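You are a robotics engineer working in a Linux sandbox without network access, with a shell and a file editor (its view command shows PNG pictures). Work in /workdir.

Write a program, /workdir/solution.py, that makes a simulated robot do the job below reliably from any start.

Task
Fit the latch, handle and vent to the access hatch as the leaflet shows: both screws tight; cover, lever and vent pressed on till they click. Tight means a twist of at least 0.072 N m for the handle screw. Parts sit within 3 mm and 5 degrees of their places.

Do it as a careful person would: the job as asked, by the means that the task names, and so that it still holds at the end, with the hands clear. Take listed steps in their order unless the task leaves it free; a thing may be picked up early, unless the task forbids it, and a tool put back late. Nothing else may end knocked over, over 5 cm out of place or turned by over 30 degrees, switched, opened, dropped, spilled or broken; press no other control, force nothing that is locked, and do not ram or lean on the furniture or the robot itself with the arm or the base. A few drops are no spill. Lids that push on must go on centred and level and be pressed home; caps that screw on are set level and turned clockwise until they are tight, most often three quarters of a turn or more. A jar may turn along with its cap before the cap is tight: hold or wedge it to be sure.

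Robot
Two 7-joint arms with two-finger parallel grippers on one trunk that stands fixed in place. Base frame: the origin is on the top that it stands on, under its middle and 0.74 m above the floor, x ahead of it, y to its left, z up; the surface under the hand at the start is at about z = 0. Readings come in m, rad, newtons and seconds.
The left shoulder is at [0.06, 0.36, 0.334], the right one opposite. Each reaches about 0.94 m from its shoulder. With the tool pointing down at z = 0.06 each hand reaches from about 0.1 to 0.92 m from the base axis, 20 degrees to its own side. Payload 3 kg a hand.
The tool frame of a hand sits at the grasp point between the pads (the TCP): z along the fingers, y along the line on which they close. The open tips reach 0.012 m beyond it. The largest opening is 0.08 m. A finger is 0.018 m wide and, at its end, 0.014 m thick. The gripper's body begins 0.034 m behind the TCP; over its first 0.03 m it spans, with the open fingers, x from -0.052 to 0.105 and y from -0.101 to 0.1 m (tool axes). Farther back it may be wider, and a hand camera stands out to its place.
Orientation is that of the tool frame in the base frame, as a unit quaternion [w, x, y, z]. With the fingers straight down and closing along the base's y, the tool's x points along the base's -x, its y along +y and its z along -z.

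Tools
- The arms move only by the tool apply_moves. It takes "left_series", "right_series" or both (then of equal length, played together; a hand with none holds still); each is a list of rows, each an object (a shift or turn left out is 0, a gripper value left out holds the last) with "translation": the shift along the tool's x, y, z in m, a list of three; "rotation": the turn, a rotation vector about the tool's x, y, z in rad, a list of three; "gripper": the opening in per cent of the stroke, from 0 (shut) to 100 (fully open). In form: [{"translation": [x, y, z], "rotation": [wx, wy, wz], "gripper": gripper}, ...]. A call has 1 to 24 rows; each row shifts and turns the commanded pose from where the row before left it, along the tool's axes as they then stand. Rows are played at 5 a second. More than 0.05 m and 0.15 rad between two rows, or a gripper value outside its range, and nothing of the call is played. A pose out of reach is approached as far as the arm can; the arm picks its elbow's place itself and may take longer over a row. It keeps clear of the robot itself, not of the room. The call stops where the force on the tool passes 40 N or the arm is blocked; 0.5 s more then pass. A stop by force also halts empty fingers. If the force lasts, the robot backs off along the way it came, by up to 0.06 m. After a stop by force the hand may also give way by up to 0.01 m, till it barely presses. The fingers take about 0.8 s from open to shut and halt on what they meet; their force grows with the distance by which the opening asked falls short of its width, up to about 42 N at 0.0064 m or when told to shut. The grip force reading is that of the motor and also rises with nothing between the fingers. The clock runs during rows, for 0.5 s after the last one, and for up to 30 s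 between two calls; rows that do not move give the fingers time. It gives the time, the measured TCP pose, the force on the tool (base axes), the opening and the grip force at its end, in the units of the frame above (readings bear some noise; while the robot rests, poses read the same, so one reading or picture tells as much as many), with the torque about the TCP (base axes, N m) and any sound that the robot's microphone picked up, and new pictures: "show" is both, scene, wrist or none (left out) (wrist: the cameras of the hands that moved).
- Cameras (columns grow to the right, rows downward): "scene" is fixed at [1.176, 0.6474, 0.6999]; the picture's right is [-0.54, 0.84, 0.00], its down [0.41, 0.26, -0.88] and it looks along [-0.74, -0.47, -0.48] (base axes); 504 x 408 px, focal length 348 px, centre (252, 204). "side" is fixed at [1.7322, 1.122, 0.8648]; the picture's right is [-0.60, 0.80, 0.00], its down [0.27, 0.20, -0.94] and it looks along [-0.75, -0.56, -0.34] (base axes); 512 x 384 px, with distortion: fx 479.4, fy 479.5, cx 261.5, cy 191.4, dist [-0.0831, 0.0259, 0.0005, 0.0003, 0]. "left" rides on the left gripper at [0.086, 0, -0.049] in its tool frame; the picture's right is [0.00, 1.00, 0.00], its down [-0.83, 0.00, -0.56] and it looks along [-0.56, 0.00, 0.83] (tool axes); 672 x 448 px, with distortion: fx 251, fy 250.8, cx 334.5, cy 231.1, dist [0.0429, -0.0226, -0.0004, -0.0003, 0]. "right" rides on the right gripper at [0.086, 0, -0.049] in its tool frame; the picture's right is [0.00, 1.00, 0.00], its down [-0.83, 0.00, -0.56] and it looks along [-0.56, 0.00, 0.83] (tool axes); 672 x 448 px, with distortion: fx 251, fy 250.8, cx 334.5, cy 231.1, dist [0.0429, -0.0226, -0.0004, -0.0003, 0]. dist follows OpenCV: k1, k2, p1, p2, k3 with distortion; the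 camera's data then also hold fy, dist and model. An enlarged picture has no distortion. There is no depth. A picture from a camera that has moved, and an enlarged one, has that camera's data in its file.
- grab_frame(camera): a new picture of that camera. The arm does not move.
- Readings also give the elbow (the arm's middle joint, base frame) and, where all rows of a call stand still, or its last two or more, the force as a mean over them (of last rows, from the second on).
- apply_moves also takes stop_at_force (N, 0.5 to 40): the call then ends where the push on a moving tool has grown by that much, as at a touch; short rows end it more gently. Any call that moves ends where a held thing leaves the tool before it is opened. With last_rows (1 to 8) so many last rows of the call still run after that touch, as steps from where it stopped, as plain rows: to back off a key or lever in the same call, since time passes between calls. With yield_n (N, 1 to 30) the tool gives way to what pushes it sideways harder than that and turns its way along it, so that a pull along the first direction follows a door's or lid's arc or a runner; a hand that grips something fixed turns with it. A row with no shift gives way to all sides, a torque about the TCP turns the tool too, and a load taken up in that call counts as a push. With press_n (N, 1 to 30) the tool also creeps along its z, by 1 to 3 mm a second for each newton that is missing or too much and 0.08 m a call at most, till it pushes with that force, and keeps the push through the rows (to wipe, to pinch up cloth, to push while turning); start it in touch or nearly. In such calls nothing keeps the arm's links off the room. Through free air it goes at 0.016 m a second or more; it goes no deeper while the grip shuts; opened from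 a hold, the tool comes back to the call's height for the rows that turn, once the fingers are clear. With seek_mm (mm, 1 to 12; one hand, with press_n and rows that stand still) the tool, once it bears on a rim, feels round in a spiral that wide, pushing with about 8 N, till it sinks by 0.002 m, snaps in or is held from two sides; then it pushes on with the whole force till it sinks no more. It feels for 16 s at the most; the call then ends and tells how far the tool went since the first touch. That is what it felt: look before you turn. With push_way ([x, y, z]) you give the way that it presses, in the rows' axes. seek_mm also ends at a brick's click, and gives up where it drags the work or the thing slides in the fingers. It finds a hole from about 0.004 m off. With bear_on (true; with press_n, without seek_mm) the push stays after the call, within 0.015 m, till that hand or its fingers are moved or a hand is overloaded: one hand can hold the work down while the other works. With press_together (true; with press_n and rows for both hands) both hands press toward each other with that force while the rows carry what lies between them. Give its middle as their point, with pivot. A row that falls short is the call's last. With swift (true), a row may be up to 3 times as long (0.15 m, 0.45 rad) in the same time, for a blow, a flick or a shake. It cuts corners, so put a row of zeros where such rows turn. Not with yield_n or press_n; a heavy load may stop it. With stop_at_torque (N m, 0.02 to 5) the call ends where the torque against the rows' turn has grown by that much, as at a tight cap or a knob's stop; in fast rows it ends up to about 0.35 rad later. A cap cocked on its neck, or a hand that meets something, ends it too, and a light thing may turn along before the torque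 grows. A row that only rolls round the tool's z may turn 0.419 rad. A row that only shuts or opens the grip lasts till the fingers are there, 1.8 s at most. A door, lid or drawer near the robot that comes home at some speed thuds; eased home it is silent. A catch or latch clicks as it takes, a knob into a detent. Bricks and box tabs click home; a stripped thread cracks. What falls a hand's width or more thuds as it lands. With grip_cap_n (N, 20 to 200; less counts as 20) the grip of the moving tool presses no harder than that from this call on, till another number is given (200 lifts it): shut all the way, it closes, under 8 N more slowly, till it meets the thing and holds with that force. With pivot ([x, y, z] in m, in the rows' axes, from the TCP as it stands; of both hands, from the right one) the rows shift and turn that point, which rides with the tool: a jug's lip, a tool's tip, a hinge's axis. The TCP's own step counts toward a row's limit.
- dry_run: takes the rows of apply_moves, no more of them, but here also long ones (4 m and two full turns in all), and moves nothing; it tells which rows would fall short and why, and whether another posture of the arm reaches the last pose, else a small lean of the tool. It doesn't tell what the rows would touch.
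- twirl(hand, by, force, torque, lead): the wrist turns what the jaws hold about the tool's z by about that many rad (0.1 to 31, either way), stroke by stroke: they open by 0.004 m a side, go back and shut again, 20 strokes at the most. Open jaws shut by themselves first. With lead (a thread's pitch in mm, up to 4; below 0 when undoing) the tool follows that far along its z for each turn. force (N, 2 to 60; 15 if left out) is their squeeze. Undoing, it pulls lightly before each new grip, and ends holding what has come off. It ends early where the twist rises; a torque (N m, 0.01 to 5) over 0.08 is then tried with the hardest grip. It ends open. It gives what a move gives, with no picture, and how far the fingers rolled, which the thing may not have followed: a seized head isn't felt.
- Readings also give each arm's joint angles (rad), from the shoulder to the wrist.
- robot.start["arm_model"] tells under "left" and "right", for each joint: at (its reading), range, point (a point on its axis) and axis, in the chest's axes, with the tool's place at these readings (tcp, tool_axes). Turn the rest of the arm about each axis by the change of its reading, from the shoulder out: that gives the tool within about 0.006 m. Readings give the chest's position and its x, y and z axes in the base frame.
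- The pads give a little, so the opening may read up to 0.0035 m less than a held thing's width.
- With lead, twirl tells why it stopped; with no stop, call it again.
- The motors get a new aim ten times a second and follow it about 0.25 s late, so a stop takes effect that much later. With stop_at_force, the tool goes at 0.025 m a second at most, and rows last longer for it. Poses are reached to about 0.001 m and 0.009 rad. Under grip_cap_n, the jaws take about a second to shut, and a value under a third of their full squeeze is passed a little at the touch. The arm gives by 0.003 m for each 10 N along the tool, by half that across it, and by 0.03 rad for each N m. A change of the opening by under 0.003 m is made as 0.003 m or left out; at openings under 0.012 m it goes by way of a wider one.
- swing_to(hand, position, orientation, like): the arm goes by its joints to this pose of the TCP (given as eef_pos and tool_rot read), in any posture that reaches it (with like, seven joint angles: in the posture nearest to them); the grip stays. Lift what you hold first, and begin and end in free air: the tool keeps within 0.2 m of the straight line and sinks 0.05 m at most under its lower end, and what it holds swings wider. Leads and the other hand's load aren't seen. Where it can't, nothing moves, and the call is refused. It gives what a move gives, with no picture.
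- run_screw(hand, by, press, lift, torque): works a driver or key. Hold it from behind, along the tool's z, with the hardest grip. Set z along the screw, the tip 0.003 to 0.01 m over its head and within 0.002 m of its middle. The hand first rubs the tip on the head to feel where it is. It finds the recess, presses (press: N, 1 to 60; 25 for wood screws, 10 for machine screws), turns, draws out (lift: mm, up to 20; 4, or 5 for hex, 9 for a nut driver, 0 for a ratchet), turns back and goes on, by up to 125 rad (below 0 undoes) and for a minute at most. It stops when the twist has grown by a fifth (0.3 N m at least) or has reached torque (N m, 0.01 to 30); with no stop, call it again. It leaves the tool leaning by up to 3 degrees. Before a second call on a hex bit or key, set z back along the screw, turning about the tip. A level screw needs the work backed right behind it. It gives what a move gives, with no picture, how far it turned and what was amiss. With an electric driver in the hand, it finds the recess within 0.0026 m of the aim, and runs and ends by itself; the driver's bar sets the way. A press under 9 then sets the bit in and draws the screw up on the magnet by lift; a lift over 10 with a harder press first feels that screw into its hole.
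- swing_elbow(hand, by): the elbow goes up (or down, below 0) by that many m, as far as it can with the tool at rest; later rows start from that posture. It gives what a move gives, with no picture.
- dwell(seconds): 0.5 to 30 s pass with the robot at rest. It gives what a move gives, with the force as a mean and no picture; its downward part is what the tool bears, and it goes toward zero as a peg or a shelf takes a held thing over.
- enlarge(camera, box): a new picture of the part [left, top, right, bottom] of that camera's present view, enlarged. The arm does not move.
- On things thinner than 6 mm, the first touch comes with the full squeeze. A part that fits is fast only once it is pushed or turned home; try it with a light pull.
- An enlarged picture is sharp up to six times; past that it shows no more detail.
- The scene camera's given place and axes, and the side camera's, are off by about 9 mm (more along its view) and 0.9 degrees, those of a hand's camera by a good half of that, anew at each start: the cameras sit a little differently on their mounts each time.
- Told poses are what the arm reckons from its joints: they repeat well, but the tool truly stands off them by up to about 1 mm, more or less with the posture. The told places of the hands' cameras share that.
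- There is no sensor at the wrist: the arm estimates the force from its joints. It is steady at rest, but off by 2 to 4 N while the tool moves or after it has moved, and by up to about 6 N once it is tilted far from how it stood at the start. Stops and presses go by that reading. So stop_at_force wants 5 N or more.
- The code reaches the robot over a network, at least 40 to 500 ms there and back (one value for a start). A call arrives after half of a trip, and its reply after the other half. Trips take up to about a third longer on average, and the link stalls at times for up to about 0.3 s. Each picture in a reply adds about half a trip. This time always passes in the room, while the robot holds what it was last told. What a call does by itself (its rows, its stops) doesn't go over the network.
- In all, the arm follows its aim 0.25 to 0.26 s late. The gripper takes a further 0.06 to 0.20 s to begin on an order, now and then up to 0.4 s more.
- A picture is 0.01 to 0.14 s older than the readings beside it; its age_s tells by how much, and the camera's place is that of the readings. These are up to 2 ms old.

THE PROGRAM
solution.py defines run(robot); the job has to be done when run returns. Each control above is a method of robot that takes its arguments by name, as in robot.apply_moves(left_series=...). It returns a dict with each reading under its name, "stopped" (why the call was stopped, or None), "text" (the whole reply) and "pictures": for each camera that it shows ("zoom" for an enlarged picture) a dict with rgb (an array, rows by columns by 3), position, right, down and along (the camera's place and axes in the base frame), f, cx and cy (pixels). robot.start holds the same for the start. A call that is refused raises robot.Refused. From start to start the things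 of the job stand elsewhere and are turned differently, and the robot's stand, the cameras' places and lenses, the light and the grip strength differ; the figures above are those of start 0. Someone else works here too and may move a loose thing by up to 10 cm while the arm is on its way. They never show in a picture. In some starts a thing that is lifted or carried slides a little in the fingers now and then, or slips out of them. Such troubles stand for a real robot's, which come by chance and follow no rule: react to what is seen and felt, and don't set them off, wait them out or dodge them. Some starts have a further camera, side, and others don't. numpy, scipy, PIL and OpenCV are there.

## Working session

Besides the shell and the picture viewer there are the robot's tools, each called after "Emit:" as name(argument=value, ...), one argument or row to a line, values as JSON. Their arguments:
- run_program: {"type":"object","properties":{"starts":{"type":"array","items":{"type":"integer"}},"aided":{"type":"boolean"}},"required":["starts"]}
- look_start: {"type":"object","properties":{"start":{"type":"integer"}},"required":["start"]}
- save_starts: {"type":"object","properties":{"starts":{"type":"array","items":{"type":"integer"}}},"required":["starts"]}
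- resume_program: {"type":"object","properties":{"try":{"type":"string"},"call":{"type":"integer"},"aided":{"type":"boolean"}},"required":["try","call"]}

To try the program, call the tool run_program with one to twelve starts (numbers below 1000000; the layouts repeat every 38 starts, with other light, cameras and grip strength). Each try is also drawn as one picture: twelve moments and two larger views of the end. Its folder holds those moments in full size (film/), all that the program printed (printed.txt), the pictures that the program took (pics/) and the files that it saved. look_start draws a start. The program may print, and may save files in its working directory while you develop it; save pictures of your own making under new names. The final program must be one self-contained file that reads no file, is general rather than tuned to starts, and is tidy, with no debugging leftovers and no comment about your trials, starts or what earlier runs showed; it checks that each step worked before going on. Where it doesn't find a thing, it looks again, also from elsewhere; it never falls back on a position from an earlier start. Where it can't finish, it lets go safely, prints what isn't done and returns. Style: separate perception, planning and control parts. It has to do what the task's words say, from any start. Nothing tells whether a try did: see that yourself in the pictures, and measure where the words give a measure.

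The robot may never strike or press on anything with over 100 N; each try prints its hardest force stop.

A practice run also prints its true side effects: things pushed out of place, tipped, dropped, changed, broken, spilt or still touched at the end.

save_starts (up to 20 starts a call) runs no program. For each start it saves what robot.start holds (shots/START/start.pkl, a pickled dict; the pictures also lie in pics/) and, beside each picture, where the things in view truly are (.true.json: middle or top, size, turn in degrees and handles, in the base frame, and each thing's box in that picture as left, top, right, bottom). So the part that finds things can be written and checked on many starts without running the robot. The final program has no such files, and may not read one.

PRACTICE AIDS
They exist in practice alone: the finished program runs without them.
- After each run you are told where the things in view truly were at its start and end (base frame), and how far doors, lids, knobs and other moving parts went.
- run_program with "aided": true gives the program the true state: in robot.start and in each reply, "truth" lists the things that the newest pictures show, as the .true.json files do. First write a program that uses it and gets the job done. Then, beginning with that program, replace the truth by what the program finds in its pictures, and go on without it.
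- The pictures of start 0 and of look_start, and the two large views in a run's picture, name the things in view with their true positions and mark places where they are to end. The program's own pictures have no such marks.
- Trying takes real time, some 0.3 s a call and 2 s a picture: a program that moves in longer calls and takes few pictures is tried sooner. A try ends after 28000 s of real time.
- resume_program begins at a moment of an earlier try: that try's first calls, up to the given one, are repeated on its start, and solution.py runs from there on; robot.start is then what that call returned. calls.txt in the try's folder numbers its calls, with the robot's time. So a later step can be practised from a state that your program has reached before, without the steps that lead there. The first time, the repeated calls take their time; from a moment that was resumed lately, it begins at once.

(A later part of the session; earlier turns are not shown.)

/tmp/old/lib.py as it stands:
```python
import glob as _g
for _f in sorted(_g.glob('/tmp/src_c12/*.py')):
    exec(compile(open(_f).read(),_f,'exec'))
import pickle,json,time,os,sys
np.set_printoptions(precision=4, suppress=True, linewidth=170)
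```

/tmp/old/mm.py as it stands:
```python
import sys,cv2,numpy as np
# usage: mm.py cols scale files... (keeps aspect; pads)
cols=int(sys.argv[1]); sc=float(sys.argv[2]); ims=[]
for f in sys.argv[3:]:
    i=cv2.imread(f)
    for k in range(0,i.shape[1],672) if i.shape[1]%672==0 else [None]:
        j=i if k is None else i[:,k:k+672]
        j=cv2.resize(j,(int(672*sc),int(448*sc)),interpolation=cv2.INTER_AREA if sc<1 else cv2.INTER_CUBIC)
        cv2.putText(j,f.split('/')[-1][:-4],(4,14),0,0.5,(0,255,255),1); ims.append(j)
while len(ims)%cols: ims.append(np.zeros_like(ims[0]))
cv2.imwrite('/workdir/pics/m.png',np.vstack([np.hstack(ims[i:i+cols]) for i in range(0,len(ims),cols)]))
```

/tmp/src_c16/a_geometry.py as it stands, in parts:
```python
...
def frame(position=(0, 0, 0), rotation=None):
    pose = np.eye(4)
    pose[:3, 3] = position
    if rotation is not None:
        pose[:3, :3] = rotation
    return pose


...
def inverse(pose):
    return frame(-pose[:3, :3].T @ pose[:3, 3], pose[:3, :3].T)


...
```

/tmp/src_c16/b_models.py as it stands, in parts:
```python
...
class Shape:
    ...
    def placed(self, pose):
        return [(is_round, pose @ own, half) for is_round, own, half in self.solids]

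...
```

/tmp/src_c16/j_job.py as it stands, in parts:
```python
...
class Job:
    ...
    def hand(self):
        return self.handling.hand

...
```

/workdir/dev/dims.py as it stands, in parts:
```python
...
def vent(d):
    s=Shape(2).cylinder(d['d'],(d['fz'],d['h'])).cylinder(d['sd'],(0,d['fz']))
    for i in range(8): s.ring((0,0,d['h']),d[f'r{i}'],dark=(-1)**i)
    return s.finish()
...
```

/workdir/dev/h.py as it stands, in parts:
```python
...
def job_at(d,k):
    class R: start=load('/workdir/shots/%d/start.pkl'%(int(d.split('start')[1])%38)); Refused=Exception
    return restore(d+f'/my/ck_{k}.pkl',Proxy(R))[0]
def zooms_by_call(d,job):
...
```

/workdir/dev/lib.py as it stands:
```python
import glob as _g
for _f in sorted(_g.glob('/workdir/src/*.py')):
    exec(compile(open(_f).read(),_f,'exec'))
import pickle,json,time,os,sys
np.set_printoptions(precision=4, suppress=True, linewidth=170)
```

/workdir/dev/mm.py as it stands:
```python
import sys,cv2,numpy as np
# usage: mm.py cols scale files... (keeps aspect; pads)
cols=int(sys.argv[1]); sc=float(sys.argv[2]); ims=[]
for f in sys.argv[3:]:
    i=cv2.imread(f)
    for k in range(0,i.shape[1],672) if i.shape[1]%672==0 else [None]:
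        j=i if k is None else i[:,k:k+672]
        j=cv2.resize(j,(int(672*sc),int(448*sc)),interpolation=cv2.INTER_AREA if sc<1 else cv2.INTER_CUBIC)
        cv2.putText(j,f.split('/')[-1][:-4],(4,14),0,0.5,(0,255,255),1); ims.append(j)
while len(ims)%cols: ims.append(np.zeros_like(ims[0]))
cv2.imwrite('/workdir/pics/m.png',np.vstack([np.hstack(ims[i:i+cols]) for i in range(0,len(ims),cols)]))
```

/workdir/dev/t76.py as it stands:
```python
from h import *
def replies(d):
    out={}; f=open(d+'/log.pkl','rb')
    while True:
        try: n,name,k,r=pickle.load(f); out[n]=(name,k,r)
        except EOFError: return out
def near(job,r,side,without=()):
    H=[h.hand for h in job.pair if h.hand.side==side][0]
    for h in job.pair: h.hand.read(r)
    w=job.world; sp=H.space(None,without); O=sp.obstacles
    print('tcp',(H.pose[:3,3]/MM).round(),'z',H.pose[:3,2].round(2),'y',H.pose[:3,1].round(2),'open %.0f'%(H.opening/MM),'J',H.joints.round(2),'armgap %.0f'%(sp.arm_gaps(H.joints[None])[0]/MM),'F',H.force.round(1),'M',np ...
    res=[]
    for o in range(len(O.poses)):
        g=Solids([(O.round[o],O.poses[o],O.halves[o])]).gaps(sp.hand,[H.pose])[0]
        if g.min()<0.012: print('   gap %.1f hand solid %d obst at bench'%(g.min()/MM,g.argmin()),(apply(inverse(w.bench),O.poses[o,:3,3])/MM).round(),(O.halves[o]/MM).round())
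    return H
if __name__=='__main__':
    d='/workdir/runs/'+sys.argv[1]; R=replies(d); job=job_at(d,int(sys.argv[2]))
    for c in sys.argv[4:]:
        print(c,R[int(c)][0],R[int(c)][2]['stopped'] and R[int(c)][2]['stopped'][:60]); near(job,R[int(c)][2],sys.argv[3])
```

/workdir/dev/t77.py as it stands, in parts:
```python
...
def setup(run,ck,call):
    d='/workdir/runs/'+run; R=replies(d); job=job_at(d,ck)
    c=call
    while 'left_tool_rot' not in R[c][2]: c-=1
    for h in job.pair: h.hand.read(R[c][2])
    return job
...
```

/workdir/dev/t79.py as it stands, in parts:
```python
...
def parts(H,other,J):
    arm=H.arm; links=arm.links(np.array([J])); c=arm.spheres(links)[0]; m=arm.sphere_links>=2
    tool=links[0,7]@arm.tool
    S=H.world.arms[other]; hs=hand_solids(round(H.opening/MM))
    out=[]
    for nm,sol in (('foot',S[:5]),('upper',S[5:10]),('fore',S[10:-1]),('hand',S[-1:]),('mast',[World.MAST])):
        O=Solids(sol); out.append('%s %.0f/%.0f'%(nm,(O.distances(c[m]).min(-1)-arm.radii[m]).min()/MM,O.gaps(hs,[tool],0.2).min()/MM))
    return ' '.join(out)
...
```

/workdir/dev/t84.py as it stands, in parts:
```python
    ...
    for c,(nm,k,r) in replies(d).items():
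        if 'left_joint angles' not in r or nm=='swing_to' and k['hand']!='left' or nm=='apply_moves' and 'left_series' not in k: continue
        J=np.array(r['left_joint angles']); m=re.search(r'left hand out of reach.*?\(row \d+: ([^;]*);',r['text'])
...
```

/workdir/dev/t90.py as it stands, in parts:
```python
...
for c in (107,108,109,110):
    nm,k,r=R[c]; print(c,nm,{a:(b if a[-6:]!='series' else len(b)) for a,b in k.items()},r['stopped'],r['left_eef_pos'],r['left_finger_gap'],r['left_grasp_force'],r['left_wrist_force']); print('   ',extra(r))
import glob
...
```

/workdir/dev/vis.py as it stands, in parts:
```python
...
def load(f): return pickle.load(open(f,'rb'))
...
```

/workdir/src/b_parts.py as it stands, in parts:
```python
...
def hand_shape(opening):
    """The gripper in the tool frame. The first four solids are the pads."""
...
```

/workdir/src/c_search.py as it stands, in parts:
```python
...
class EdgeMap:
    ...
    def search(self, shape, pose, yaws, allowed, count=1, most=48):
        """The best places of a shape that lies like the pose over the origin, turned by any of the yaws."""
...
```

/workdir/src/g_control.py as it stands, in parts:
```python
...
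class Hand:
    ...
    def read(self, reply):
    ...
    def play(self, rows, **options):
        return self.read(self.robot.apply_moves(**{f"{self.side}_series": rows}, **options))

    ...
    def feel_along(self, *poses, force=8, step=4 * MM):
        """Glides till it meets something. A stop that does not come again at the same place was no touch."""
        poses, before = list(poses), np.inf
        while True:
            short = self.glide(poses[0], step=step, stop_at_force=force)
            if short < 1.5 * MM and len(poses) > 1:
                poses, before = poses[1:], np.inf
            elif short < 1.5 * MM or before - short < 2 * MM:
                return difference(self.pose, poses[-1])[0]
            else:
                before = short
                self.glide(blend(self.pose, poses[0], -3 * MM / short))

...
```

View /workdir/pics/m.png

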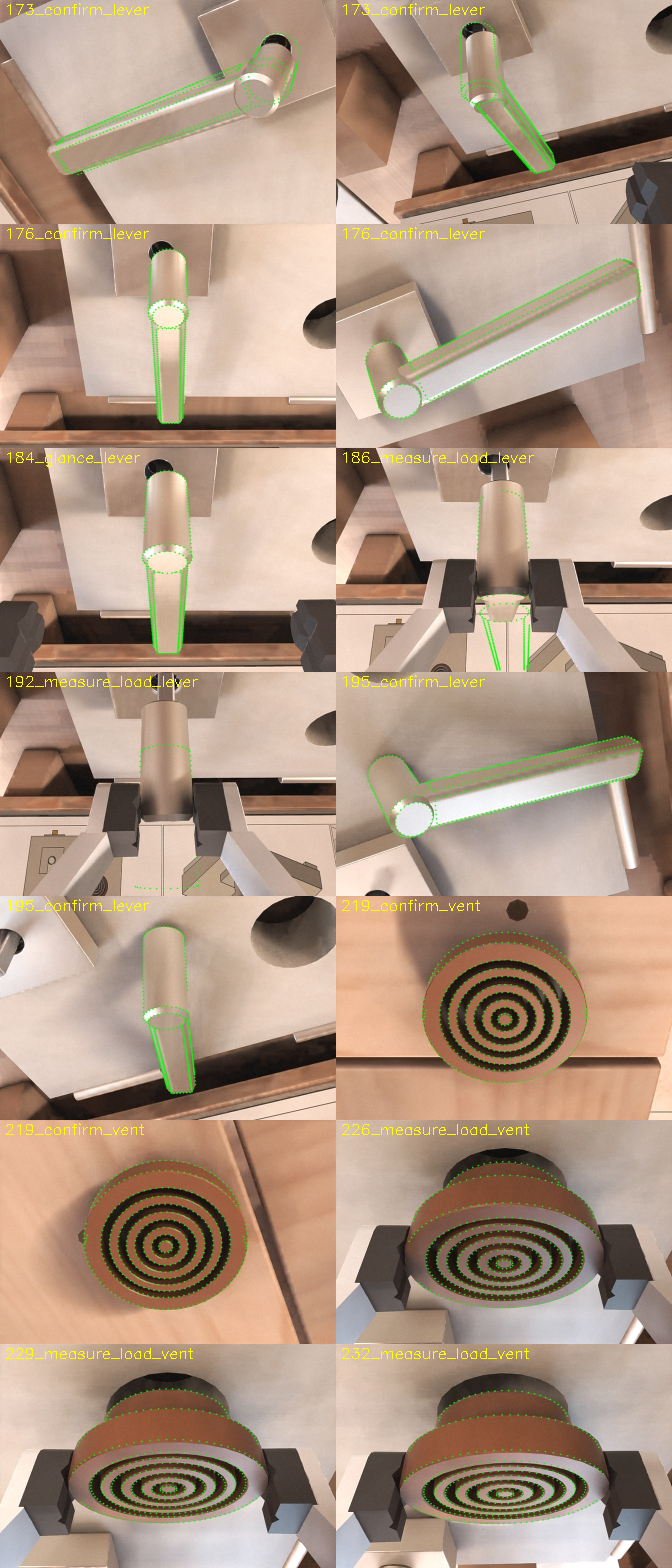

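```bash
cd /workdir; grep -v "^ *$" runs/038_start253/log.txt | cut -c1-170 | awk '/^STEP 10/{p=1} p' | grep "refit_hatch\|LETGO\|TAKE\|Trouble\|inspect\|snap" | head -70; tail -22 runs/038_start253/log.txt | cut -c1-170; cat > dev/t94.py <<'E'
from t76 import *
R=replies('/workdir/runs/038_start253')
for c,(nm,k,r) in R.items():
    if c>726 and nm=='apply_moves' and 'left_series' in k and 'stop_at_force' in k and abs(r['left_eef_pos'][0]-.61)<.015 and abs(r['left_eef_pos'][1]-.082)<.015:
        w,x,y,z=r['left_tool_rot']; M=Rotation.from_quat([x,y,z,w]).as_matrix(); print(c,np.round(np.array(r['left_eef_pos'])*1000,1),'x',M[:,0].round(2),r['left_finger_gap'],bool(r['stopped']),r['left_wrist_force'])
E
cd dev; python3 t94.py
```

```text
  #718 t1189 TAKE vent lean 0 open 66  tcp [0.0 0.0 24.1]
  #728 t1204 225 refit_hatch hatch s0.97 sh0.08 d [0.0 0.2 0.0][-0.0 0.0 0.2]
  #731 t1206 228 refit_hatch hatch s0.82 sh0.14 d [-0.1 -0.2 0.0][-0.0 0.0 -0.2]
  #738 t1212 231 refit_hatch hatch s0.82 sh0.14 d [0.1 0.1 0.0][-0.0 0.0 -0.0]
  #745 t1217 234 refit_hatch hatch s0.77 sh0.15 d [-0.2 0.2 0.0][-0.0 0.0 -0.0]
  #752 t1223 237 refit_hatch hatch s0.79 sh0.16 d [0.3 0.1 0.0][0.0 0.0 -0.0]
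  #756 t1226 240 refit_hatch hatch s0.76 sh0.18 d [0.1 0.0 0.0][0.0 0.0 0.0]
  #759 t1227 243 refit_hatch hatch s0.78 sh0.16 d [-0.1 -0.1 0.0][0.0 0.0 -0.0]
  #766 t1233 246 refit_hatch hatch s0.85 sh0.16 d [0.2 0.2 0.0][0.0 0.0 0.0]
  #773 t1240 250 refit_hatch hatch s0.74 sh0.27 d [-0.2 0.1 0.0][0.0 0.0 -0.0]
  #778 t1253 LETGO vent lean 22 F [0.9 -1.1 2.4] at [45.4 50.0 55.2][0.1 0.1 -15.1]
  #785 t1262 TAKE vent lean 0 open 66  tcp [0.0 0.0 24.1]
  #795 t1274 259 refit_hatch hatch s0.96 sh0.18 d [-0.2 -0.0 0.0][-0.0 -0.0 0.0]
  #798 t1276 262 refit_hatch hatch s0.97 sh0.14 d [0.1 -0.2 0.0][-0.0 -0.0 0.0]
Trouble while trying to fit the vent: the vent does not sit in the fingers as it should.
Trouble while trying to fit the vent: the vent does not sit in the fingers as it should.
  #818 t1305 LETGO vent lean 1 F [1.3 -0.9 3.5] at [44.6 49.6 56.2][0.1 0.1 -0.0]
  #884 t1413 TAKE vent lean 0 open 66  tcp [0.0 0.0 7.0]
  #903 t1444 LETGO vent lean 4 F [-0.5 -0.7 1.8] at [45.8 49.9 84.5][-23.7 -178.3 -0.0]
  #910 t1452 TAKE vent lean 1 open 66  tcp [0.0 -0.0 7.0]
  #929 t1483 LETGO vent lean 0 F [1.0 -0.3 2.9] at [45.4 49.9 87.1][23.8 178.3 0.1]
  #936 t1492 TAKE vent lean 1 open 66  tcp [-0.0 0.0 7.0]
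  #955 t1522 LETGO vent lean 1 F [0.9 -1.0 3.0] at [45.8 50.3 88.2][23.2 178.3 -0.1]
  #962 t1530 TAKE vent lean 0 open 66  tcp [0.0 -0.0 7.0]
  #981 t1560 LETGO vent lean 0 F [2.2 -0.8 1.4] at [45.8 49.9 87.3][23.3 178.5 -0.1]
  #988 t1569 TAKE vent lean 0 open 66  tcp [-0.0 0.0 7.0]
  #1007 t1599 LETGO vent lean 1 F [2.1 -1.2 2.0] at [45.2 49.8 87.6][-23.6 -178.3 -0.1]
  #1014 t1608 TAKE vent lean 1 open 66  tcp [0.0 -0.0 7.0]
  #1033 t1637 LETGO vent lean 0 F [0.2 -0.9 1.4] at [45.5 49.6 88.1][23.4 178.3 0.0]
  #1040 t1646 TAKE vent lean 1 open 66  tcp [0.0 0.0 7.0]
  #1059 t1675 LETGO vent lean 1 F [0.8 -1.7 1.4] at [45.0 49.8 87.4][23.7 178.4 -0.0]
  #1066 t1685 TAKE vent lean 0 open 66  tcp [0.0 -0.0 7.0]
  #1085 t1714 LETGO vent lean 0 F [0.1 -1.3 2.1] at [45.9 49.6 88.0][-23.7 -178.4 -0.3]
  #1092 t1723 TAKE vent lean 0 open 66  tcp [-0.0 0.0 7.0]
  #1111 t1753 LETGO vent lean 1 F [-0.9 -1.4 1.3] at [45.5 50.1 87.6][-23.3 -178.4 0.2]
Trouble while trying to fit the vent: the vent could not be got into the right grip.
  #1140 t1800 TAKE driver lean 2 open 62  tcp [0.0 0.0 195.0]
  #1156 t1830 TAKE vent lean 0 open 66  tcp [0.0 0.0 7.0]
  #1175 t1860 LETGO vent lean 0 F [0.2 -1.1 0.9] at [45.2 50.0 87.1][-23.6 -178.4 -0.1]
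  #1182 t1868 TAKE vent lean 0 open 66  tcp [0.0 -0.0 7.0]
  #1201 t1897 LETGO vent lean 0 F [-0.3 -1.5 -0.2] at [45.1 49.5 87.7][23.8 178.3 0.1]
  #1208 t1906 TAKE vent lean 0 open 66  tcp [-0.0 0.0 7.0]
  #1227 t1936 LETGO vent lean 0 F [0.6 -0.2 1.6] at [45.5 49.6 87.4][-23.9 -178.4 0.2]
  #1234 t1945 TAKE vent lean 0 open 66  tcp [0.0 -0.0 7.0]
  #1253 t1974 LETGO vent lean 0 F [-0.7 -1.0 2.7] at [45.1 49.8 88.0][23.4 178.5 0.1]
  #1260 t1982 TAKE vent lean 1 open 66  tcp [-0.0 0.0 7.0]
  #1279 t2011 LETGO vent lean 1 F [-1.1 -1.1 2.6] at [45.5 50.5 87.8][-23.2 -178.4 0.2]
  #1286 t2020 TAKE vent lean 1 open 66  tcp [0.0 -0.0 7.0]
  #1305 t2049 LETGO vent lean 1 F [1.2 -1.2 2.1] at [45.3 50.0 87.6][23.8 178.4 -0.1]
  #1312 t2058 TAKE vent lean 0 open 66  tcp [-0.0 0.0 7.0]
  #1331 t2088 LETGO vent lean 1 F [-1.2 -1.6 1.5] at [45.3 50.3 87.5][23.4 178.2 0.2]
  #1338 t2097 TAKE vent lean 1 open 66  tcp [0.0 -0.0 7.0]
  #1357 t2126 LETGO vent lean 1 F [-0.8 -2.0 1.9] at [45.6 49.5 87.5][23.7 178.2 -0.0]
  #1364 t2134 TAKE vent lean 0 open 66  tcp [0.0 0.0 7.0]
  #1383 t2163 LETGO vent lean 1 F [-1.1 -1.4 1.4] at [45.1 50.2 87.5][-23.3 -178.5 -0.1]
Trouble while trying to fit the vent: the vent could not be got into the right grip.
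  #1424 t2225 LETGO driver lean 0 F [1.1 1.7 -3.4] at [-255.9 -15.2 6.1][-0.2 0.1 0.4]
  #1431 t2235 TAKE vent lean 1 open 66  tcp [-0.0 -0.0 7.0]
  #1450 t2265 LETGO vent lean 1 F [1.7 1.8 -1.5] at [45.1 50.7 86.5][46.3 173.9 -0.0]
  #1457 t2274 TAKE vent lean 1 open 66  tcp [-0.0 0.0 7.0]
  #1476 t2302 LETGO vent lean 1 F [0.4 1.9 -0.9] at [45.8 50.1 86.0][46.9 173.5 -0.1]
  #1487 t2316 TAKE vent lean 0 open 66  tcp [0.0 0.0 24.1]
  #1497 t2328 482 refit_hatch hatch s0.84 sh0.10 d [-0.7 1.8 -0.0][0.0 -0.0 -0.7]
  #1500 t2330 485 refit_hatch hatch s0.92 sh0.06 d [-0.7 1.1 -0.0][0.0 -0.0 -1.0]
  #1507 t2336 488 refit_hatch hatch s0.92 sh0.06 d [0.2 -0.6 -0.0][0.0 0.0 0.1]
  #1509 t2339 LETGO vent lean 3 F [1.4 1.3 -0.3] at [63.4 -23.5 44.7][-0.3 0.2 -0.2]
  #1515 t2351 REPLY row 10 (right hand): touch as was asked; the commanded pose  heard: snap z 76.5 F [1.5 1.2 0.3]
  #1522 t2359 489 refit_hatch hatch s0.95 sh0.15 d [0.6 -0.4 -0.0][-0.0 0.0 1.0]
  #1522 t2359 490 inspect vent s0.89 sh0.92 d [0.4 -0.5 -1.4][0.2 0.1 -0.0]
  #1487 t2316 TAKE vent lean 0 open 66  tcp [0.0 0.0 24.1]
  #1489 t2319 477 glance vent s0.86 sh0.98 d [0.6 -0.1 -0.8][0.0 -0.0 -0.1]
  #1494 t2327 478 measure_load vent s0.79 sh0.95 d [-0.7 0.5 0.8][-0.1 -0.5 -0.0]
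  #1494 t2327 479 measure_load vent s0.51 sh0.95 d [-0.0 0.0 -1.0][-0.0 4.5 0.0]
  #1494 t2327 gap 56.9
  #1496 t2328 480 measure_load vent s0.79 sh0.96 d [-0.3 0.0 0.1][0.1 -0.3 -0.0]
  #1496 t2328 481 measure_load vent s0.51 sh0.95 d [0.2 -0.1 -1.2][0.1 4.6 -0.0]
  #1497 t2328 482 refit_hatch hatch s0.84 sh0.10 d [-0.7 1.8 -0.0][0.0 -0.0 -0.7]
  #1499 t2330 483 measure_load vent s0.81 sh0.96 d [-0.0 0.0 0.0][-0.0 0.0 -0.0]
  #1499 t2330 484 measure_load vent s0.40 sh0.96 d [0.4 -0.1 0.6][0.1 -1.8 0.0]
  #1500 t2330 485 refit_hatch hatch s0.92 sh0.06 d [-0.7 1.1 -0.0][0.0 -0.0 -1.0]
  #1502 t2333 REPLY row 5 (right hand): touch as was asked; the commanded pose n  z 77.6 F [2.0 1.9 -1.3]
  #1504 t2336 REPLY row 4 (right hand): touch as was asked; the commanded pose n  z 77.6 F [1.1 0.5 -0.1]
  #1506 t2336 486 measure_load vent s0.78 sh0.96 d [0.0 0.0 0.1][-0.0 3.5 0.0]
  #1506 t2336 487 measure_load vent s0.39 sh0.96 d [0.5 -0.0 0.0][-0.0 -0.9 0.0]
  #1507 t2336 488 refit_hatch hatch s0.92 sh0.06 d [0.2 -0.6 -0.0][0.0 0.0 0.1]
  #1509 t2339 LETGO vent lean 3 F [1.4 1.3 -0.3] at [63.4 -23.5 44.7][-0.3 0.2 -0.2]
  #1515 t2351 REPLY row 10 (right hand): touch as was asked; the commanded pose  heard: snap z 76.5 F [1.5 1.2 0.3]
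  #1522 t2359 489 refit_hatch hatch s0.95 sh0.15 d [0.6 -0.4 -0.0][-0.0 0.0 1.0]
  #1522 t2359 490 inspect vent s0.89 sh0.92 d [0.4 -0.5 -1.4][0.2 0.1 -0.0]
 ck 11 call 1522
END real 3538 calls 1522 t 2359.1
733 [604.7  84.7  76.4] x [1.   0.01 0.01] 0.0565 True [0.7, -0.1, 2.3]
735 [604.3  84.8  75.5] x [1.   0.01 0.01] 0.0565 True [-0.6, -0.6, 0.2]
740 [606.5  85.1  76.8] x [ 1.    0.   -0.09] 0.0565 True [1.1, -1.8, 0.8]
742 [606.4  85.1  76.4] x [ 1.    0.   -0.09] 0.0565 True [-0.8, -0.8, -0.8]
747 [605.9  85.1  76.2] x [ 0.99 -0.01 -0.16] 0.0565 True [0.7, -0.1, 2.2]
749 [605.8  85.3  76. ] x [ 0.99 -0.01 -0.16] 0.0565 True [1.7, 0.6, 1.5]
761 [608.4  84.5  76.3] x [ 0.99 -0.01 -0.17] 0.0565 True [1.0, -0.3, 1.9]
763 [607.4  85.5  75.8] x [ 0.99 -0.01 -0.17] 0.0565 True [0.0, -0.5, 1.9]
768 [608.9  85.9  75.4] x [ 0.97 -0.01 -0.25] 0.0565 True [1.7, -0.3, 1.0]
770 [608.4  86.2  75. ] x [ 0.97 -0.01 -0.25] 0.0565 True [1.8, -0.1, 0.0]
800 [601.6  85.7  76.9] x [0.49 0.87 0.01] 0.0457 True [-10.0, 3.7, 11.0]
802 [602.8  85.   76.5] x [0.49 0.87 0.01] 0.032 True [0.6, 0.8, 2.0]
888 [610.5  81.7  69.6] x [-0.05  1.    0.01] 0.0655 False [1.5, -0.2, 2.0]
```

```bash
cd /workdir/runs/038_start253/my;  python3 /workdir/dev/mm.py 2 0.9 225_* 228_* 231_* 262_* 482_* 485_*; cd /workdir; grep -h "CALIB" runs/038_start253/log.txt; for r in runs/03[5-8]_*; do awk '/^STEP 10/{p=1} p' $r/log.txt | grep -m1 "measure_load vent" | cut -c1-90 | tr '\n' ' '; awk '/^STEP 10/{p=1} p' $r/log.txt | grep -c "touch as was asked"; done
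```

```text
  #44 t59 CALIB left [-0.5 -7.5 0.3][-0.1 0.4 0.3]
  #1136 t1794 CALIB right [-2.0 -2.4 6.6][-0.1 0.3 0.2]
0
  #567 t1019 215 measure_load vent s0.82 sh0.95 d [-0.6 0.0 -0.3][-0.2 -0.5 -0.0] 13
  #648 t1157 207 measure_load vent s0.86 sh0.89 d [-0.4 0.2 -1.6][-0.1 0.2 -0.4] 2
0
0
  #774 t1406 243 measure_load vent s0.83 sh0.95 d [-0.5 0.0 -0.6][-0.1 -0.8 -0.0] 1
  #851 t1551 252 measure_load vent s0.82 sh0.95 d [-1.3 -0.1 -0.3][-0.0 -0.1 -0.0] 4
  #810 t1383 269 measure_load vent s0.77 sh0.95 d [-0.8 0.2 0.2][-0.1 -0.8 -0.0] 12
  #582 t1015 194 measure_load vent s0.81 sh0.96 d [-1.2 0.3 0.1][0.0 -0.8 0.0] 19
  #635 t1126 188 measure_load vent s0.83 sh0.95 d [-0.8 0.4 0.2][0.1 -0.5 0.0] 3
0
  #561 t1179 174 measure_load vent s0.79 sh0.95 d [-1.1 -0.1 -0.2][0.0 -0.8 0.0] 11
  #496 t978 194 measure_load vent s0.83 sh0.95 d [-1.3 0.2 -0.3][0.1 -0.2 0.0] 1
  #513 t901 200 measure_load vent s0.78 sh0.95 d [-1.0 -0.0 -0.1][0.2 -0.5 0.0] 18
  #608 t1220 194 measure_load vent s0.81 sh0.95 d [-0.3 0.2 -0.0][-0.0 -0.6 -0.0] 1
  #516 t995 185 measure_load vent s0.80 sh0.95 d [-1.1 0.0 0.2][-0.1 -0.8 -0.0] 16
  #850 t1476 257 measure_load vent s0.79 sh0.95 d [0.5 0.1 0.6][-0.1 -0.8 0.1] 1
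0
  #536 t920 183 measure_load vent s0.83 sh0.95 d [-1.0 0.6 0.2][-0.2 -0.3 -0.0] 5
0
  #725 t1202 221 measure_load vent s0.82 sh0.95 d [-1.7 -0.2 -0.8][0.1 -0.4 0.0] 93
  #470 t918 178 measure_load vent s0.83 sh0.95 d [-0.7 0.1 -0.1][-0.1 -0.6 -0.0] 4
0
  #450 t878 159 measure_load vent s0.92 sh0.95 d [-0.1 -0.0 -0.1][-0.0 -0.5 -0.1] 2
  #556 t1140 195 measure_load vent s0.81 sh0.95 d [-0.9 0.4 -0.1][-0.1 -0.6 -0.0] 12awk: fatal: cannot open file `runs/035_start139/log.txt' for reading: No such file or directory
awk: fatal: cannot open file `runs/035_start139/log.txt' for reading: No such file or directory
```

View /workdir/pics/m.png

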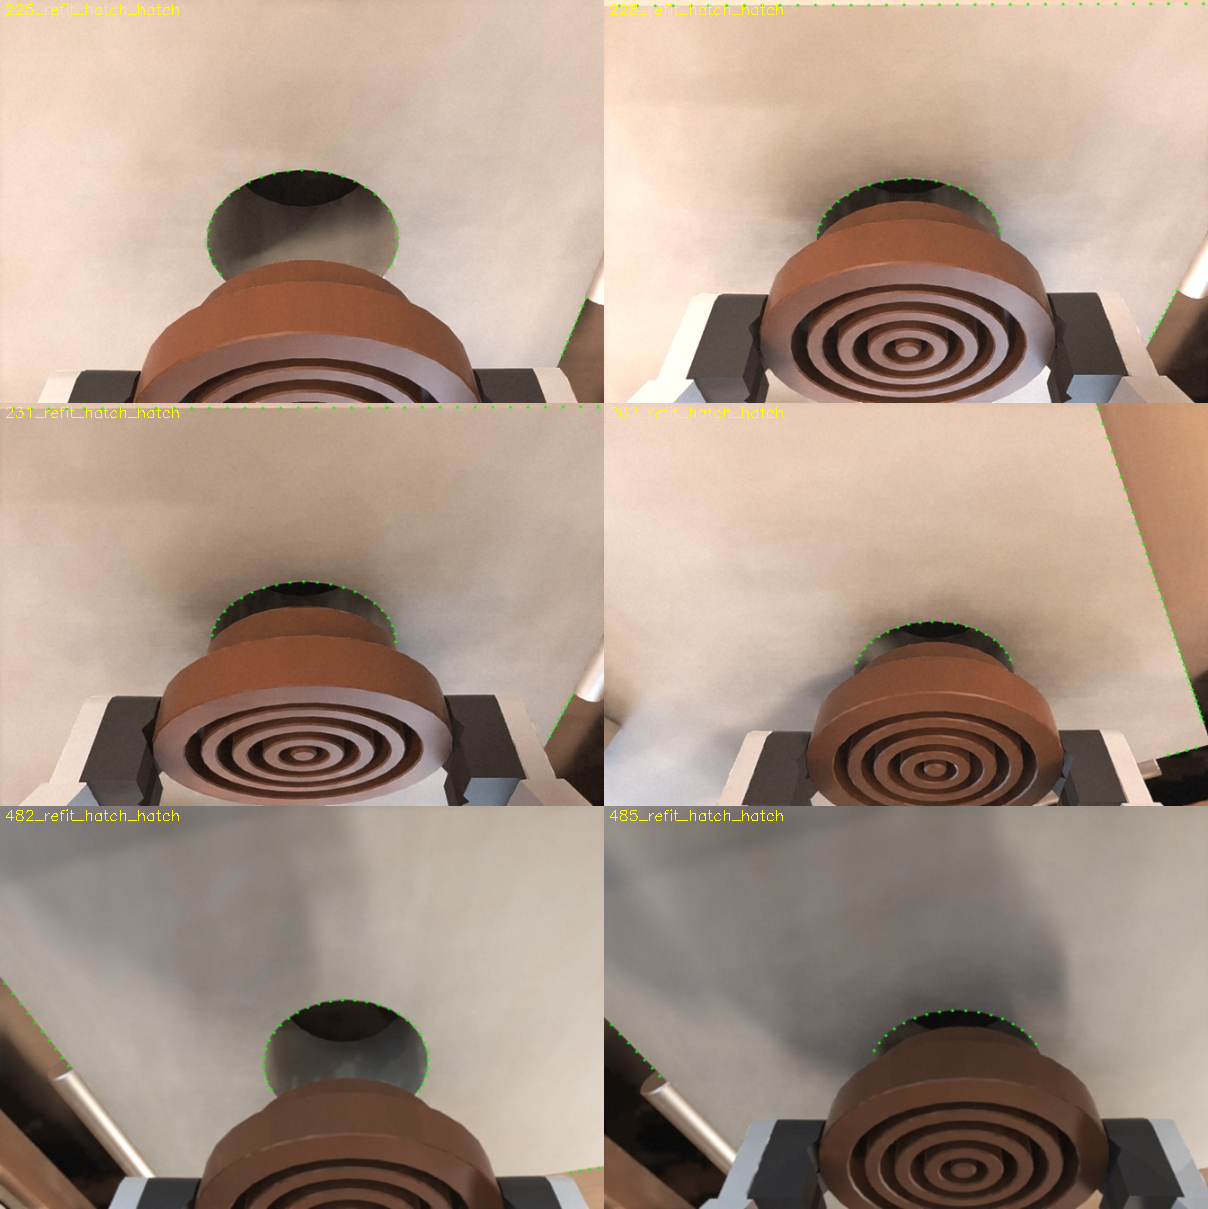

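```bash
cd /workdir/dev; export OMP_NUM_THREADS=1; python3 -c "
import json
for t in json.load(open('/workdir/shots/0/pics/000_scene.true.json')) if True else []:
    if 'vent' in str(t)[:80] : print(t)
" 2>&1 | tail -3; cat vis.py | head -50; sed -n 95,246p ../src/c_perception.py
```

```text
from lib import *
def load(f): return pickle.load(open(f,'rb'))
def overlay(pic,shape,pose,camera=None,blockers=(),im=None,gain=1.5,col=(0,255,0)):
    if im is None: im=np.clip(pic.rgb[...,::-1]*gain,0,255).astype('u1').copy()
    m=EdgeMatches(pic,pic.pose if camera is None else camera,shape,pose,1*MM,blockers)
    for p in m.pixels: cv2.circle(im,(int(p[0]*16),int(p[1]*16)),16,col,-1,cv2.LINE_AA,4)
    return im
def montage(ims,cols,sc=1.0,out='/workdir/pics/m.png',labels=None):
    h,w=ims[0].shape[:2]
    ims=[cv2.resize(i,(int(w*sc),int(h*sc)),interpolation=cv2.INTER_AREA if sc<1 else cv2.INTER_CUBIC) for i in ims]
    if labels:
        for i,l in zip(ims,labels): cv2.putText(i,str(l),(3,13),0,0.45,(0,255,255),1,cv2.LINE_AA)
    while len(ims)%cols: ims.append(np.zeros_like(ims[0]))
    cv2.imwrite(out,np.vstack([np.hstack(ims[i:i+cols]) for i in range(0,len(ims),cols)]))
def show(T): return (T[:3,3]*1000).round(2), (vector_of(T[:3,:3])/DEG).round(2)
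    points, tangents, first, second, darker, radius, weights = shape.columns()
    sight = unit(eye - points)
    facing_first, facing_second = np.sum(sight * first, 1), np.sum(sight * second, 1)
    outline = facing_first * facing_second < 0
    across = unit(np.cross(tangents, sight))
    across *= np.sign(np.sum(across * (first + second), 1))[:, None]
    points = points + radius[:, None] * np.where(outline[:, None], across, unit(first + second))
    crease = np.select([radius < 1.1 * MM, radius < 2.2 * MM], [1.0, 0.3], 0.0)
    weights = weights * np.where(outline, 1.0, crease * (facing_first > 0.12) * (facing_second > 0))
    weights = weights * np.linalg.norm(np.cross(tangents, sight), axis=1)
    keep = weights > 0.05
    keep[keep] = ~hidden(points[keep], eye, shape.solids)
    return points[keep], tangents[keep], darker[keep], weights[keep]


class EdgeMatches:
    """For each edge point of a shape that a picture shows, the picture's edges near it."""

    FAINT = 0.022

    def __init__(self, picture, camera, shape, pose, reach, blockers):
        eye = camera[:3, 3]
        points, tangents, darker, weights = visible_edges(shape, apply(inverse(pose), eye))
        points, tangents, darker = apply(pose, points), tangents @ pose[:3, :3].T, darker @ pose[:3, :3].T
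        pixels, depth = picture.project(points, camera)
        keep = picture.shows(pixels)
        keep[keep] = ~hidden(points[keep], eye, blockers, -0.5 * MM)
        keep[keep] = ~hidden(points[keep], eye, picture.in_the_way, 0.8 * MM)
        self.share = weights[keep].sum() / max(weights.sum(), 1e-9)
        self.points, self.weights, self.pixels = points[keep], weights[keep], pixels[keep]
        self.scale = picture.focal / (np.median(depth[keep]) if keep.any() else 1.0)
        along = unit(picture.project(self.points + tangents[keep] * 1e-4, camera)[0] - self.pixels)
        self.normals = along[:, ::-1] * (-1, 1)
        toward_dark = picture.project(self.points + darker[keep] * 1e-4, camera)[0] - self.pixels
        polarity = np.sign(np.sum(toward_dark * self.normals, 1)) * np.any(darker[keep] != 0, 1)
        axial = -np.sum(self.normals * (self.pixels - picture.centre), 1) / picture.focal
        self.slopes = np.column_stack([self.normals, axial]) @ camera[:3, :3].T * (picture.focal / depth[keep])[:, None]
        self.find_edges(picture, along, polarity, max(reach * self.scale, 3.0),
                        np.clip(shape.spacing * self.scale / 4, 0.7, 3.0))

    def find_edges(self, picture, along, polarity, reach, width):
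        steps = np.arange(-math.ceil(reach) - 2, math.ceil(reach) + 3, dtype=float)
        lines = self.pixels[:, None] + steps[:, None] * self.normals[:, None]
        profile = sum(sample(picture.tones, lines + side * width * along[:, None]) for side in (-1, 0, 1)) / 3
        slope = (profile[:, 2:] - profile[:, :-2]) / 2
        strength = np.linalg.norm(slope, axis=2)
        strength[slope[:, :, 0] * polarity[:, None] > 0] = 0
        before, peak, after = strength[:, :-2], strength[:, 1:-1], strength[:, 2:]
        is_peak = (peak > before) & (peak >= after) & picture.shows(lines[:, 2:-2], 1)
        self.offsets = steps[2:-2] + np.where(is_peak, (before - after) / np.minimum(
            2 * (before + after - 2 * peak), -1e-9), 0)
        self.strength = np.where(is_peak, peak, 0)
        self.belief = self.strength ** 2 / (self.strength ** 2 + self.FAINT ** 2)

    def pull(self, expected, blur):
        """Where each point's edge most likely lies, and how sure that is."""
        near = self.belief * np.exp(-0.5 * ((self.offsets - expected[:, None]) / blur) ** 2)
        votes = near * np.sqrt(self.strength) + 1e-12
        best = near.max(1)
        return np.sum(votes * self.offsets, 1) / votes.sum(1), best / (best + 0.15)

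    def support(self, blur):
        """The weighted count of the points that have an edge at their place, and of all points."""
        best = np.max(self.belief * np.exp(-0.5 * (self.offsets / blur) ** 2), 1)
        return float(best @ self.weights), float(self.weights.sum())


def twist_slopes(matches, pivot):
    """How the matches' pixels move with a shift and a turn about the pivot, in the pivot's axes."""
    axes = pivot[:3, :3]
    return np.hstack([matches.slopes @ axes, np.cross(matches.points - pivot[:3, 3], matches.slopes) @ axes])


def twisted(pivot, twist):
    """The motion that a twist about the pivot stands for."""
    return pivot @ frame(twist[:3], rotation_of(twist[3:])) @ inverse(pivot)


def spread(x, y, z, roll, pitch, yaw):
    """How far a pose may be off: three shifts in millimetres and three turns in degrees."""
    return np.maximum([x * MM, y * MM, z * MM, roll * DEG, pitch * DEG, yaw * DEG], 1e-6)


class Fit:
    """Refines a shape's pose on pictures, and with mount_spread also the error of the camera's mount.

    The pose moves about the pivot, as far as its spread allows. Each place from which the
    pictures were taken may be off by what the arm's readings are.
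    """

    ARM_ERROR = spread(0.4, 0.4, 0.4, 0.05, 0.05, 0.05)
    FINEST = 0.15 * MM
    # The edge points of one picture err together, so they count as no more than so many.
    INDEPENDENT = 16

    def __init__(self, pictures, shape, pose, pose_spread, reach, blockers=(), pivot=None, mount_spread=None, start=0):
        self.pictures, self.shape, self.blockers, self.first_pose = pictures, shape, blockers, pose
        self.pivot = frame(apply(pose, shape.corners().mean(0))) if pivot is None else pivot
        places = [tuple(np.round(p.told[:3, 3] / (3 * MM))) for p in pictures]
        self.stations = [sorted(set(places)).index(place) for place in places]
        count = len(set(places))
        spreads = [pose_spread, np.full(6, 1e-6) if mount_spread is None else mount_spread]
        self.stiffness = np.concatenate(spreads + [self.ARM_ERROR if count > 1 else np.full(6, 1e-6)] * count) ** -2.0
        self.state = np.zeros(len(self.stiffness))
        self.state[:6] = start
        self.information = np.diag(self.stiffness)
        while reach > 0.5 * MM:
            self.improve(reach, reach / 2.5)
            reach /= 2.5
        self.improve(0.5 * MM, 0.4 * MM)
        final = self.matches(1 * MM)
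        counts = np.array([m.support(max(1.0, 0.35 * MM * m.scale)) for m in final])
        found, self.count = counts.sum(0)
        self.score, self.evidence = found / max(self.count, 8), found - 0.5 * self.count
        self.share = max(m.share for m in final)
        self.merit = self.score * min(1.0, 0.4 + self.share)

    @property
    def pose(self):
        return rigid(twisted(self.pivot, self.state[:6]) @ self.first_pose)

    @property
    def mount_change(self):
        return twisted(np.eye(4), self.state[6:12])

    def camera(self, index):
        own = self.state[12 + 6 * self.stations[index]:][:6]
        return self.pictures[index].pose @ self.mount_change @ twisted(np.eye(4), own)

    def matches(self, reach):
        return [EdgeMatches(p, self.camera(i), self.shape, self.pose, reach, self.blockers)
                for i, p in enumerate(self.pictures)]

    def improve(self, reach, next_reach):
        matches = self.matches(reach)
        slopes = []
        for i, m in enumerate(matches):
            rows = np.zeros((len(m.points), len(self.state)))
            rows[:, :6] = twist_slopes(m, moved(self.pivot, self.pivot[:3, :3] @ self.state[:3]))
            rows[:, 6:12] = rows[:, 12 + 6 * self.stations[i]:][:, :6] = -twist_slopes(m, self.camera(i))
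            slopes.append(rows)
        step = np.zeros(len(self.state))
        for blur in np.geomspace(reach / 2, max(next_reach / 2.5, self.FINEST), 5):
            self.information, pull = np.diag(self.stiffness), -self.stiffness * self.state
            for m, rows in zip(matches, slopes):
                width = max(blur * m.scale, 1.0)
                target, sure = m.pull(rows @ step, width)
                weights = sure * m.weights * min(1.0, self.INDEPENDENT / max(m.weights.sum(), 1)) / (0.6 * width) ** 2
                self.information += rows.T @ (rows * weights[:, None])
                pull += rows.T @ (weights * target)
            step = np.linalg.solve(self.information, pull)
        self.state += step
```

```bash
cd /workdir/dev; export OMP_NUM_THREADS=1; grep -h -A14 '"round vent"' /workdir/shots/0/pics/000_scene.true.json | tr -d ' \n' | cut -c1-500; echo; cat rig.py | head -90
```

```text
{"time_s":0.0,"things":[{"name":"accesshatch","centre":[0.5,0.116,0.029],"size":[0.25,0.199,0.057],"yaw":179.0,"tilt":0,"foot_top_z":[0.0,0.057],"box":[176,231,275,307]},{"name":"tubularlatch","centre":[0.525,0.276,0.009],"size":[0.056,0.09,0.019],"yaw":-91.0,"tilt":0,"foot_top_z":[0.0,0.019],"box":[256,280,282,306]},{"name":"squarespindle","centre":[0.261,0.212,0.04],"size":[0.008,0.008,0.072],"yaw":180.0,"tilt":0,"foot_top_z":[0.004,0.076],"box":[288,224,291,239]},{"name":"springcassette","cen

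# dev harness around the real job: logging, overlays, checkpoints
import lib
from h import *
STATE=dict(k=0,robot=None)
def f1(v): return '['+' '.join('%.1f'%x for x in v)+']'
def dshow(T): a,b=show(T); return f1(a)+f1(b)
import builtins
def both(*a,**k):
    with open('log.txt','a') as o: builtins.print(*a,file=o)
    if a[0].startswith(('Trouble','GAVE','END','Not done','Done')): builtins.print(*(str(x)[:110].replace('Trouble while trying to ','T ') for x in a))
import h
lib.print=h.print=print=both
def log(*a): print('  #%d t%.0f'%(STATE['robot'].n,STATE['robot'].last['t']),*a)
_bf=lib.best_fit
def bf(pictures,shape,poses,sp,reach,blockers,restarts=0,pivot=None,worth="merit"):
    f=_bf(pictures,shape,poses,sp,reach,blockers,restarts,pivot,worth); fr=sys._getframe(1); who=fr.f_code.co_name
    if who=='match': who=fr.f_back.f_code.co_name
    if who=='best_of': who='measure_load'
    if who=='fits_at_seat': who='inspect'
    if who!='search_part':
        name=[k.name for k in vars(lib).values() if isinstance(k,Kind) and k.shape is shape]; name=name[0] if name else 'hole' if shape is SCREW_HOLE else 'plate'; STATE['k']+=1
        mid=apply(poses[0],shape.corners().mean(0)); P=frame(mid,pivot[:3,:3] if who=='measure_load' else None)
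        log(f"{STATE['k']} {who} {name} s{f.score:.2f} sh{f.share:.2f} d",dshow(inverse(P)@f.pose@inverse(poses[0])@P))
        os.makedirs('my',exist_ok=True); ps=f.pictures[-2:]
        cv2.imwrite(f"my/{STATE['k']:03d}_{who}_{name}.jpg",np.hstack([overlay(p,shape,f.pose,f.camera(f.pictures.index(p)),blockers,gain=1.3) for p in ps]))
    return f
lib.best_fit=bf
def wrap_method(cls,name,before=None,after=None):
    f=getattr(cls,name)
    def g(self,*a,**k):
        if before: before(self,*a,**k)
        r=f(self,*a,**k)
        if after: after(self,r,*a,**k)
        return r
    setattr(cls,name,g)
lean=lambda T:np.arccos(min(1,-T[2,2]))/DEG
wrap_method(Handling,'take',lambda s,t,r:log('TAKE',t.name,'lean %.0f'%lean(r.tool),'open %.0f'%(r.opening/MM),'nudged'*r.is_nudged,'tcp',f1(place_of(inverse(r.held))/MM)),lambda s,_,t,r:log('gap %.1f'%(s.hand.opening/MM)))
wrap_method(Handling,'let_go',lambda s,*a:log('LETGO',s.held.name,'lean %.0f'%lean(s.hand.pose),'F',f1(s.hand.force),'at',dshow(inverse(s.world.hatch.pose)@s.hand.pose@s.hand.load[1])))
wrap_method(Handling,'drag_hatch',lambda s,g:log('DRAG',dshow(inverse(s.world.bench)@s.world.hatch.pose),'->',dshow(inverse(s.world.bench)@g)))
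wrap_method(Handling,'make_way',lambda s,p,at_seat:log('MAKEWAY',p.name,at_seat))
wrap_method(Handling,'rest',lambda s:log('REST',s.hand.side,s.held and s.held.name))
wrap_method(Sight,'calibrate',None,lambda s,*a:log('CALIB',s.hand.side,dshow(s.hand.mount)))
wrap_method(Handling,'park',lambda s,p,k:log('PARK',p.name))
wrap_method(Sight,'survey',None,lambda s,_:log('SURVEY',s.hand.side,'mount',dshow(s.hand.mount),'missing',[p.name for p in s.world.parts if p.pose is None]))
def rd(s,r,reply):
    if STATE['robot'] is None: return
    e=' | '.join(l for l in extra(reply).split(' | ') if l and not l.startswith(('stopped','the call','Enlarged','stops so far'))) if 'text' in reply else ''
    if reply.get('stopped') or e and reply is not s.robot.start: log('REPLY',(reply.get('stopped') or '').replace('stopped in ','').replace('the force on the tool changed by as much','touch')[:60],e[:330],'z %.1f'%(s.pose[2,3]/MM),'F',f1(s.force))
wrap_method(Hand,'read',None,rd)
import traceback
def traced(f):
    def g(*a,**k):
        try: return f(*a,**k)
        except Trouble: raise
        except Exception as e:
            if 'Refused' not in type(e).__name__: print('Trouble BUG',traceback.format_exc()[-100:]); print('TRACE',traceback.format_exc())
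            raise
    return g
for nm in ('get_ready','fit','tighten_screws','recover','withdraw'): setattr(Job,nm,traced(getattr(Job,nm)))
_si=lib.Slid.__init__
def si(s,*a): log('SLID',*a); _si(s,*a)
lib.Slid.__init__=si
def go(robot,ck=None,upto=None,patch=None):
    robot=Proxy(robot); t0=time.time()
    if ck: job,first,STATE['k']=restore(ck,robot)
    else: job,first=Job(robot),0
    STATE['robot']=robot
    if patch: patch(job)
    for i,(name,step) in list(enumerate(job.steps()))[first:upto]:
        print('STEP',i,name,'real %.0f'%(time.time()-t0))
        if not job.insist(name,step): print('GAVE UP',name); break
        checkpoint(str(i+1),robot,(job,i+1,STATE['k']))
    job.insist('get clear',job.withdraw)
    print('END real %.0f'%(time.time()-t0),'calls',robot.n,'t',robot.last['t'])
    return job
```

```bash
cd /workdir/dev; export OMP_NUM_THREADS=1; python3 -c "
import json
for t in json.load(open('/workdir/shots/0/pics/000_scene.true.json'))['things']:
    if 'vent' in t['name'] : print(t)
"; cat > t95.py <<'E'
from t76 import *
import re,glob
out=[]
for d in sorted(glob.glob('/workdir/runs/03[4-8]_*')):
    if not os.path.exists(d+'/my/ck_10.pkl'): continue
    L=open(d+'/log.txt').read().split('STEP 10')[1].split('\n')
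    def first(k): return next((int(re.search(r'#(\d+)',l).group(1)) for l in L if k in l),None)
    cc,cg,cm=first('confirm vent'),first('glance vent'),first('measure_load vent')
    if not cm or cm-cg!=5 or cg-cc>4: continue
    job=job_at(d,10); Z=zooms_by_call(d,job); R=replies(d); side=job.hand.side; w=job.world; v=w.parts[-1]
    if R[cg+2][2].get(side+'_finger_gap',0)<.06: print('side?',d); continue
    zs=[c for c in range(cc-6,cc+1) if R[c][0]=='enlarge'][-2:]
    def pic(c,op):
        p=Z[c]; p.tool=p.told@inverse(Hand.TOLD_MOUNT); p.in_the_way=hand_shape(op).placed(p.tool)[:9]; return p
    P=[pic(c,.08) for c in zs+[cg]]; Hd=pic(cm,.0565)
    r=R[cg+3][2]; q=r[side+'_tool_rot']; T=frame(r[side+'_eef_pos'],Rotation.from_quat([*q[1:],q[0]]).as_matrix())
    out.append((d[-3:],P,Hd,T,v.pose)); print(d[-3:],end=' ')
pickle.dump(out,open('/tmp/vent.pkl','wb'))
p=out[1][2]; cv2.imwrite('/workdir/pics/m.png',cv2.resize(np.clip(p.rgb[...,::-1]*1.6,0,255).astype('u1'),None,fx=1.6,fy=1.6,interpolation=cv2.INTER_CUBIC))
E
timeout 500 python3 t95.py
```

```text
{'name': 'round vent', 'centre': [0.781, 0.3, 0.011], 'size': [0.058, 0.058, 0.021], 'yaw': -175.0, 'tilt': 0, 'foot_top_z': [0.0, 0.021], 'box': [207, 350, 233, 375]}
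125 127 132 133 130 167 172 174 183 216 218 220 222 223 224 249 253 261 264 265 
```

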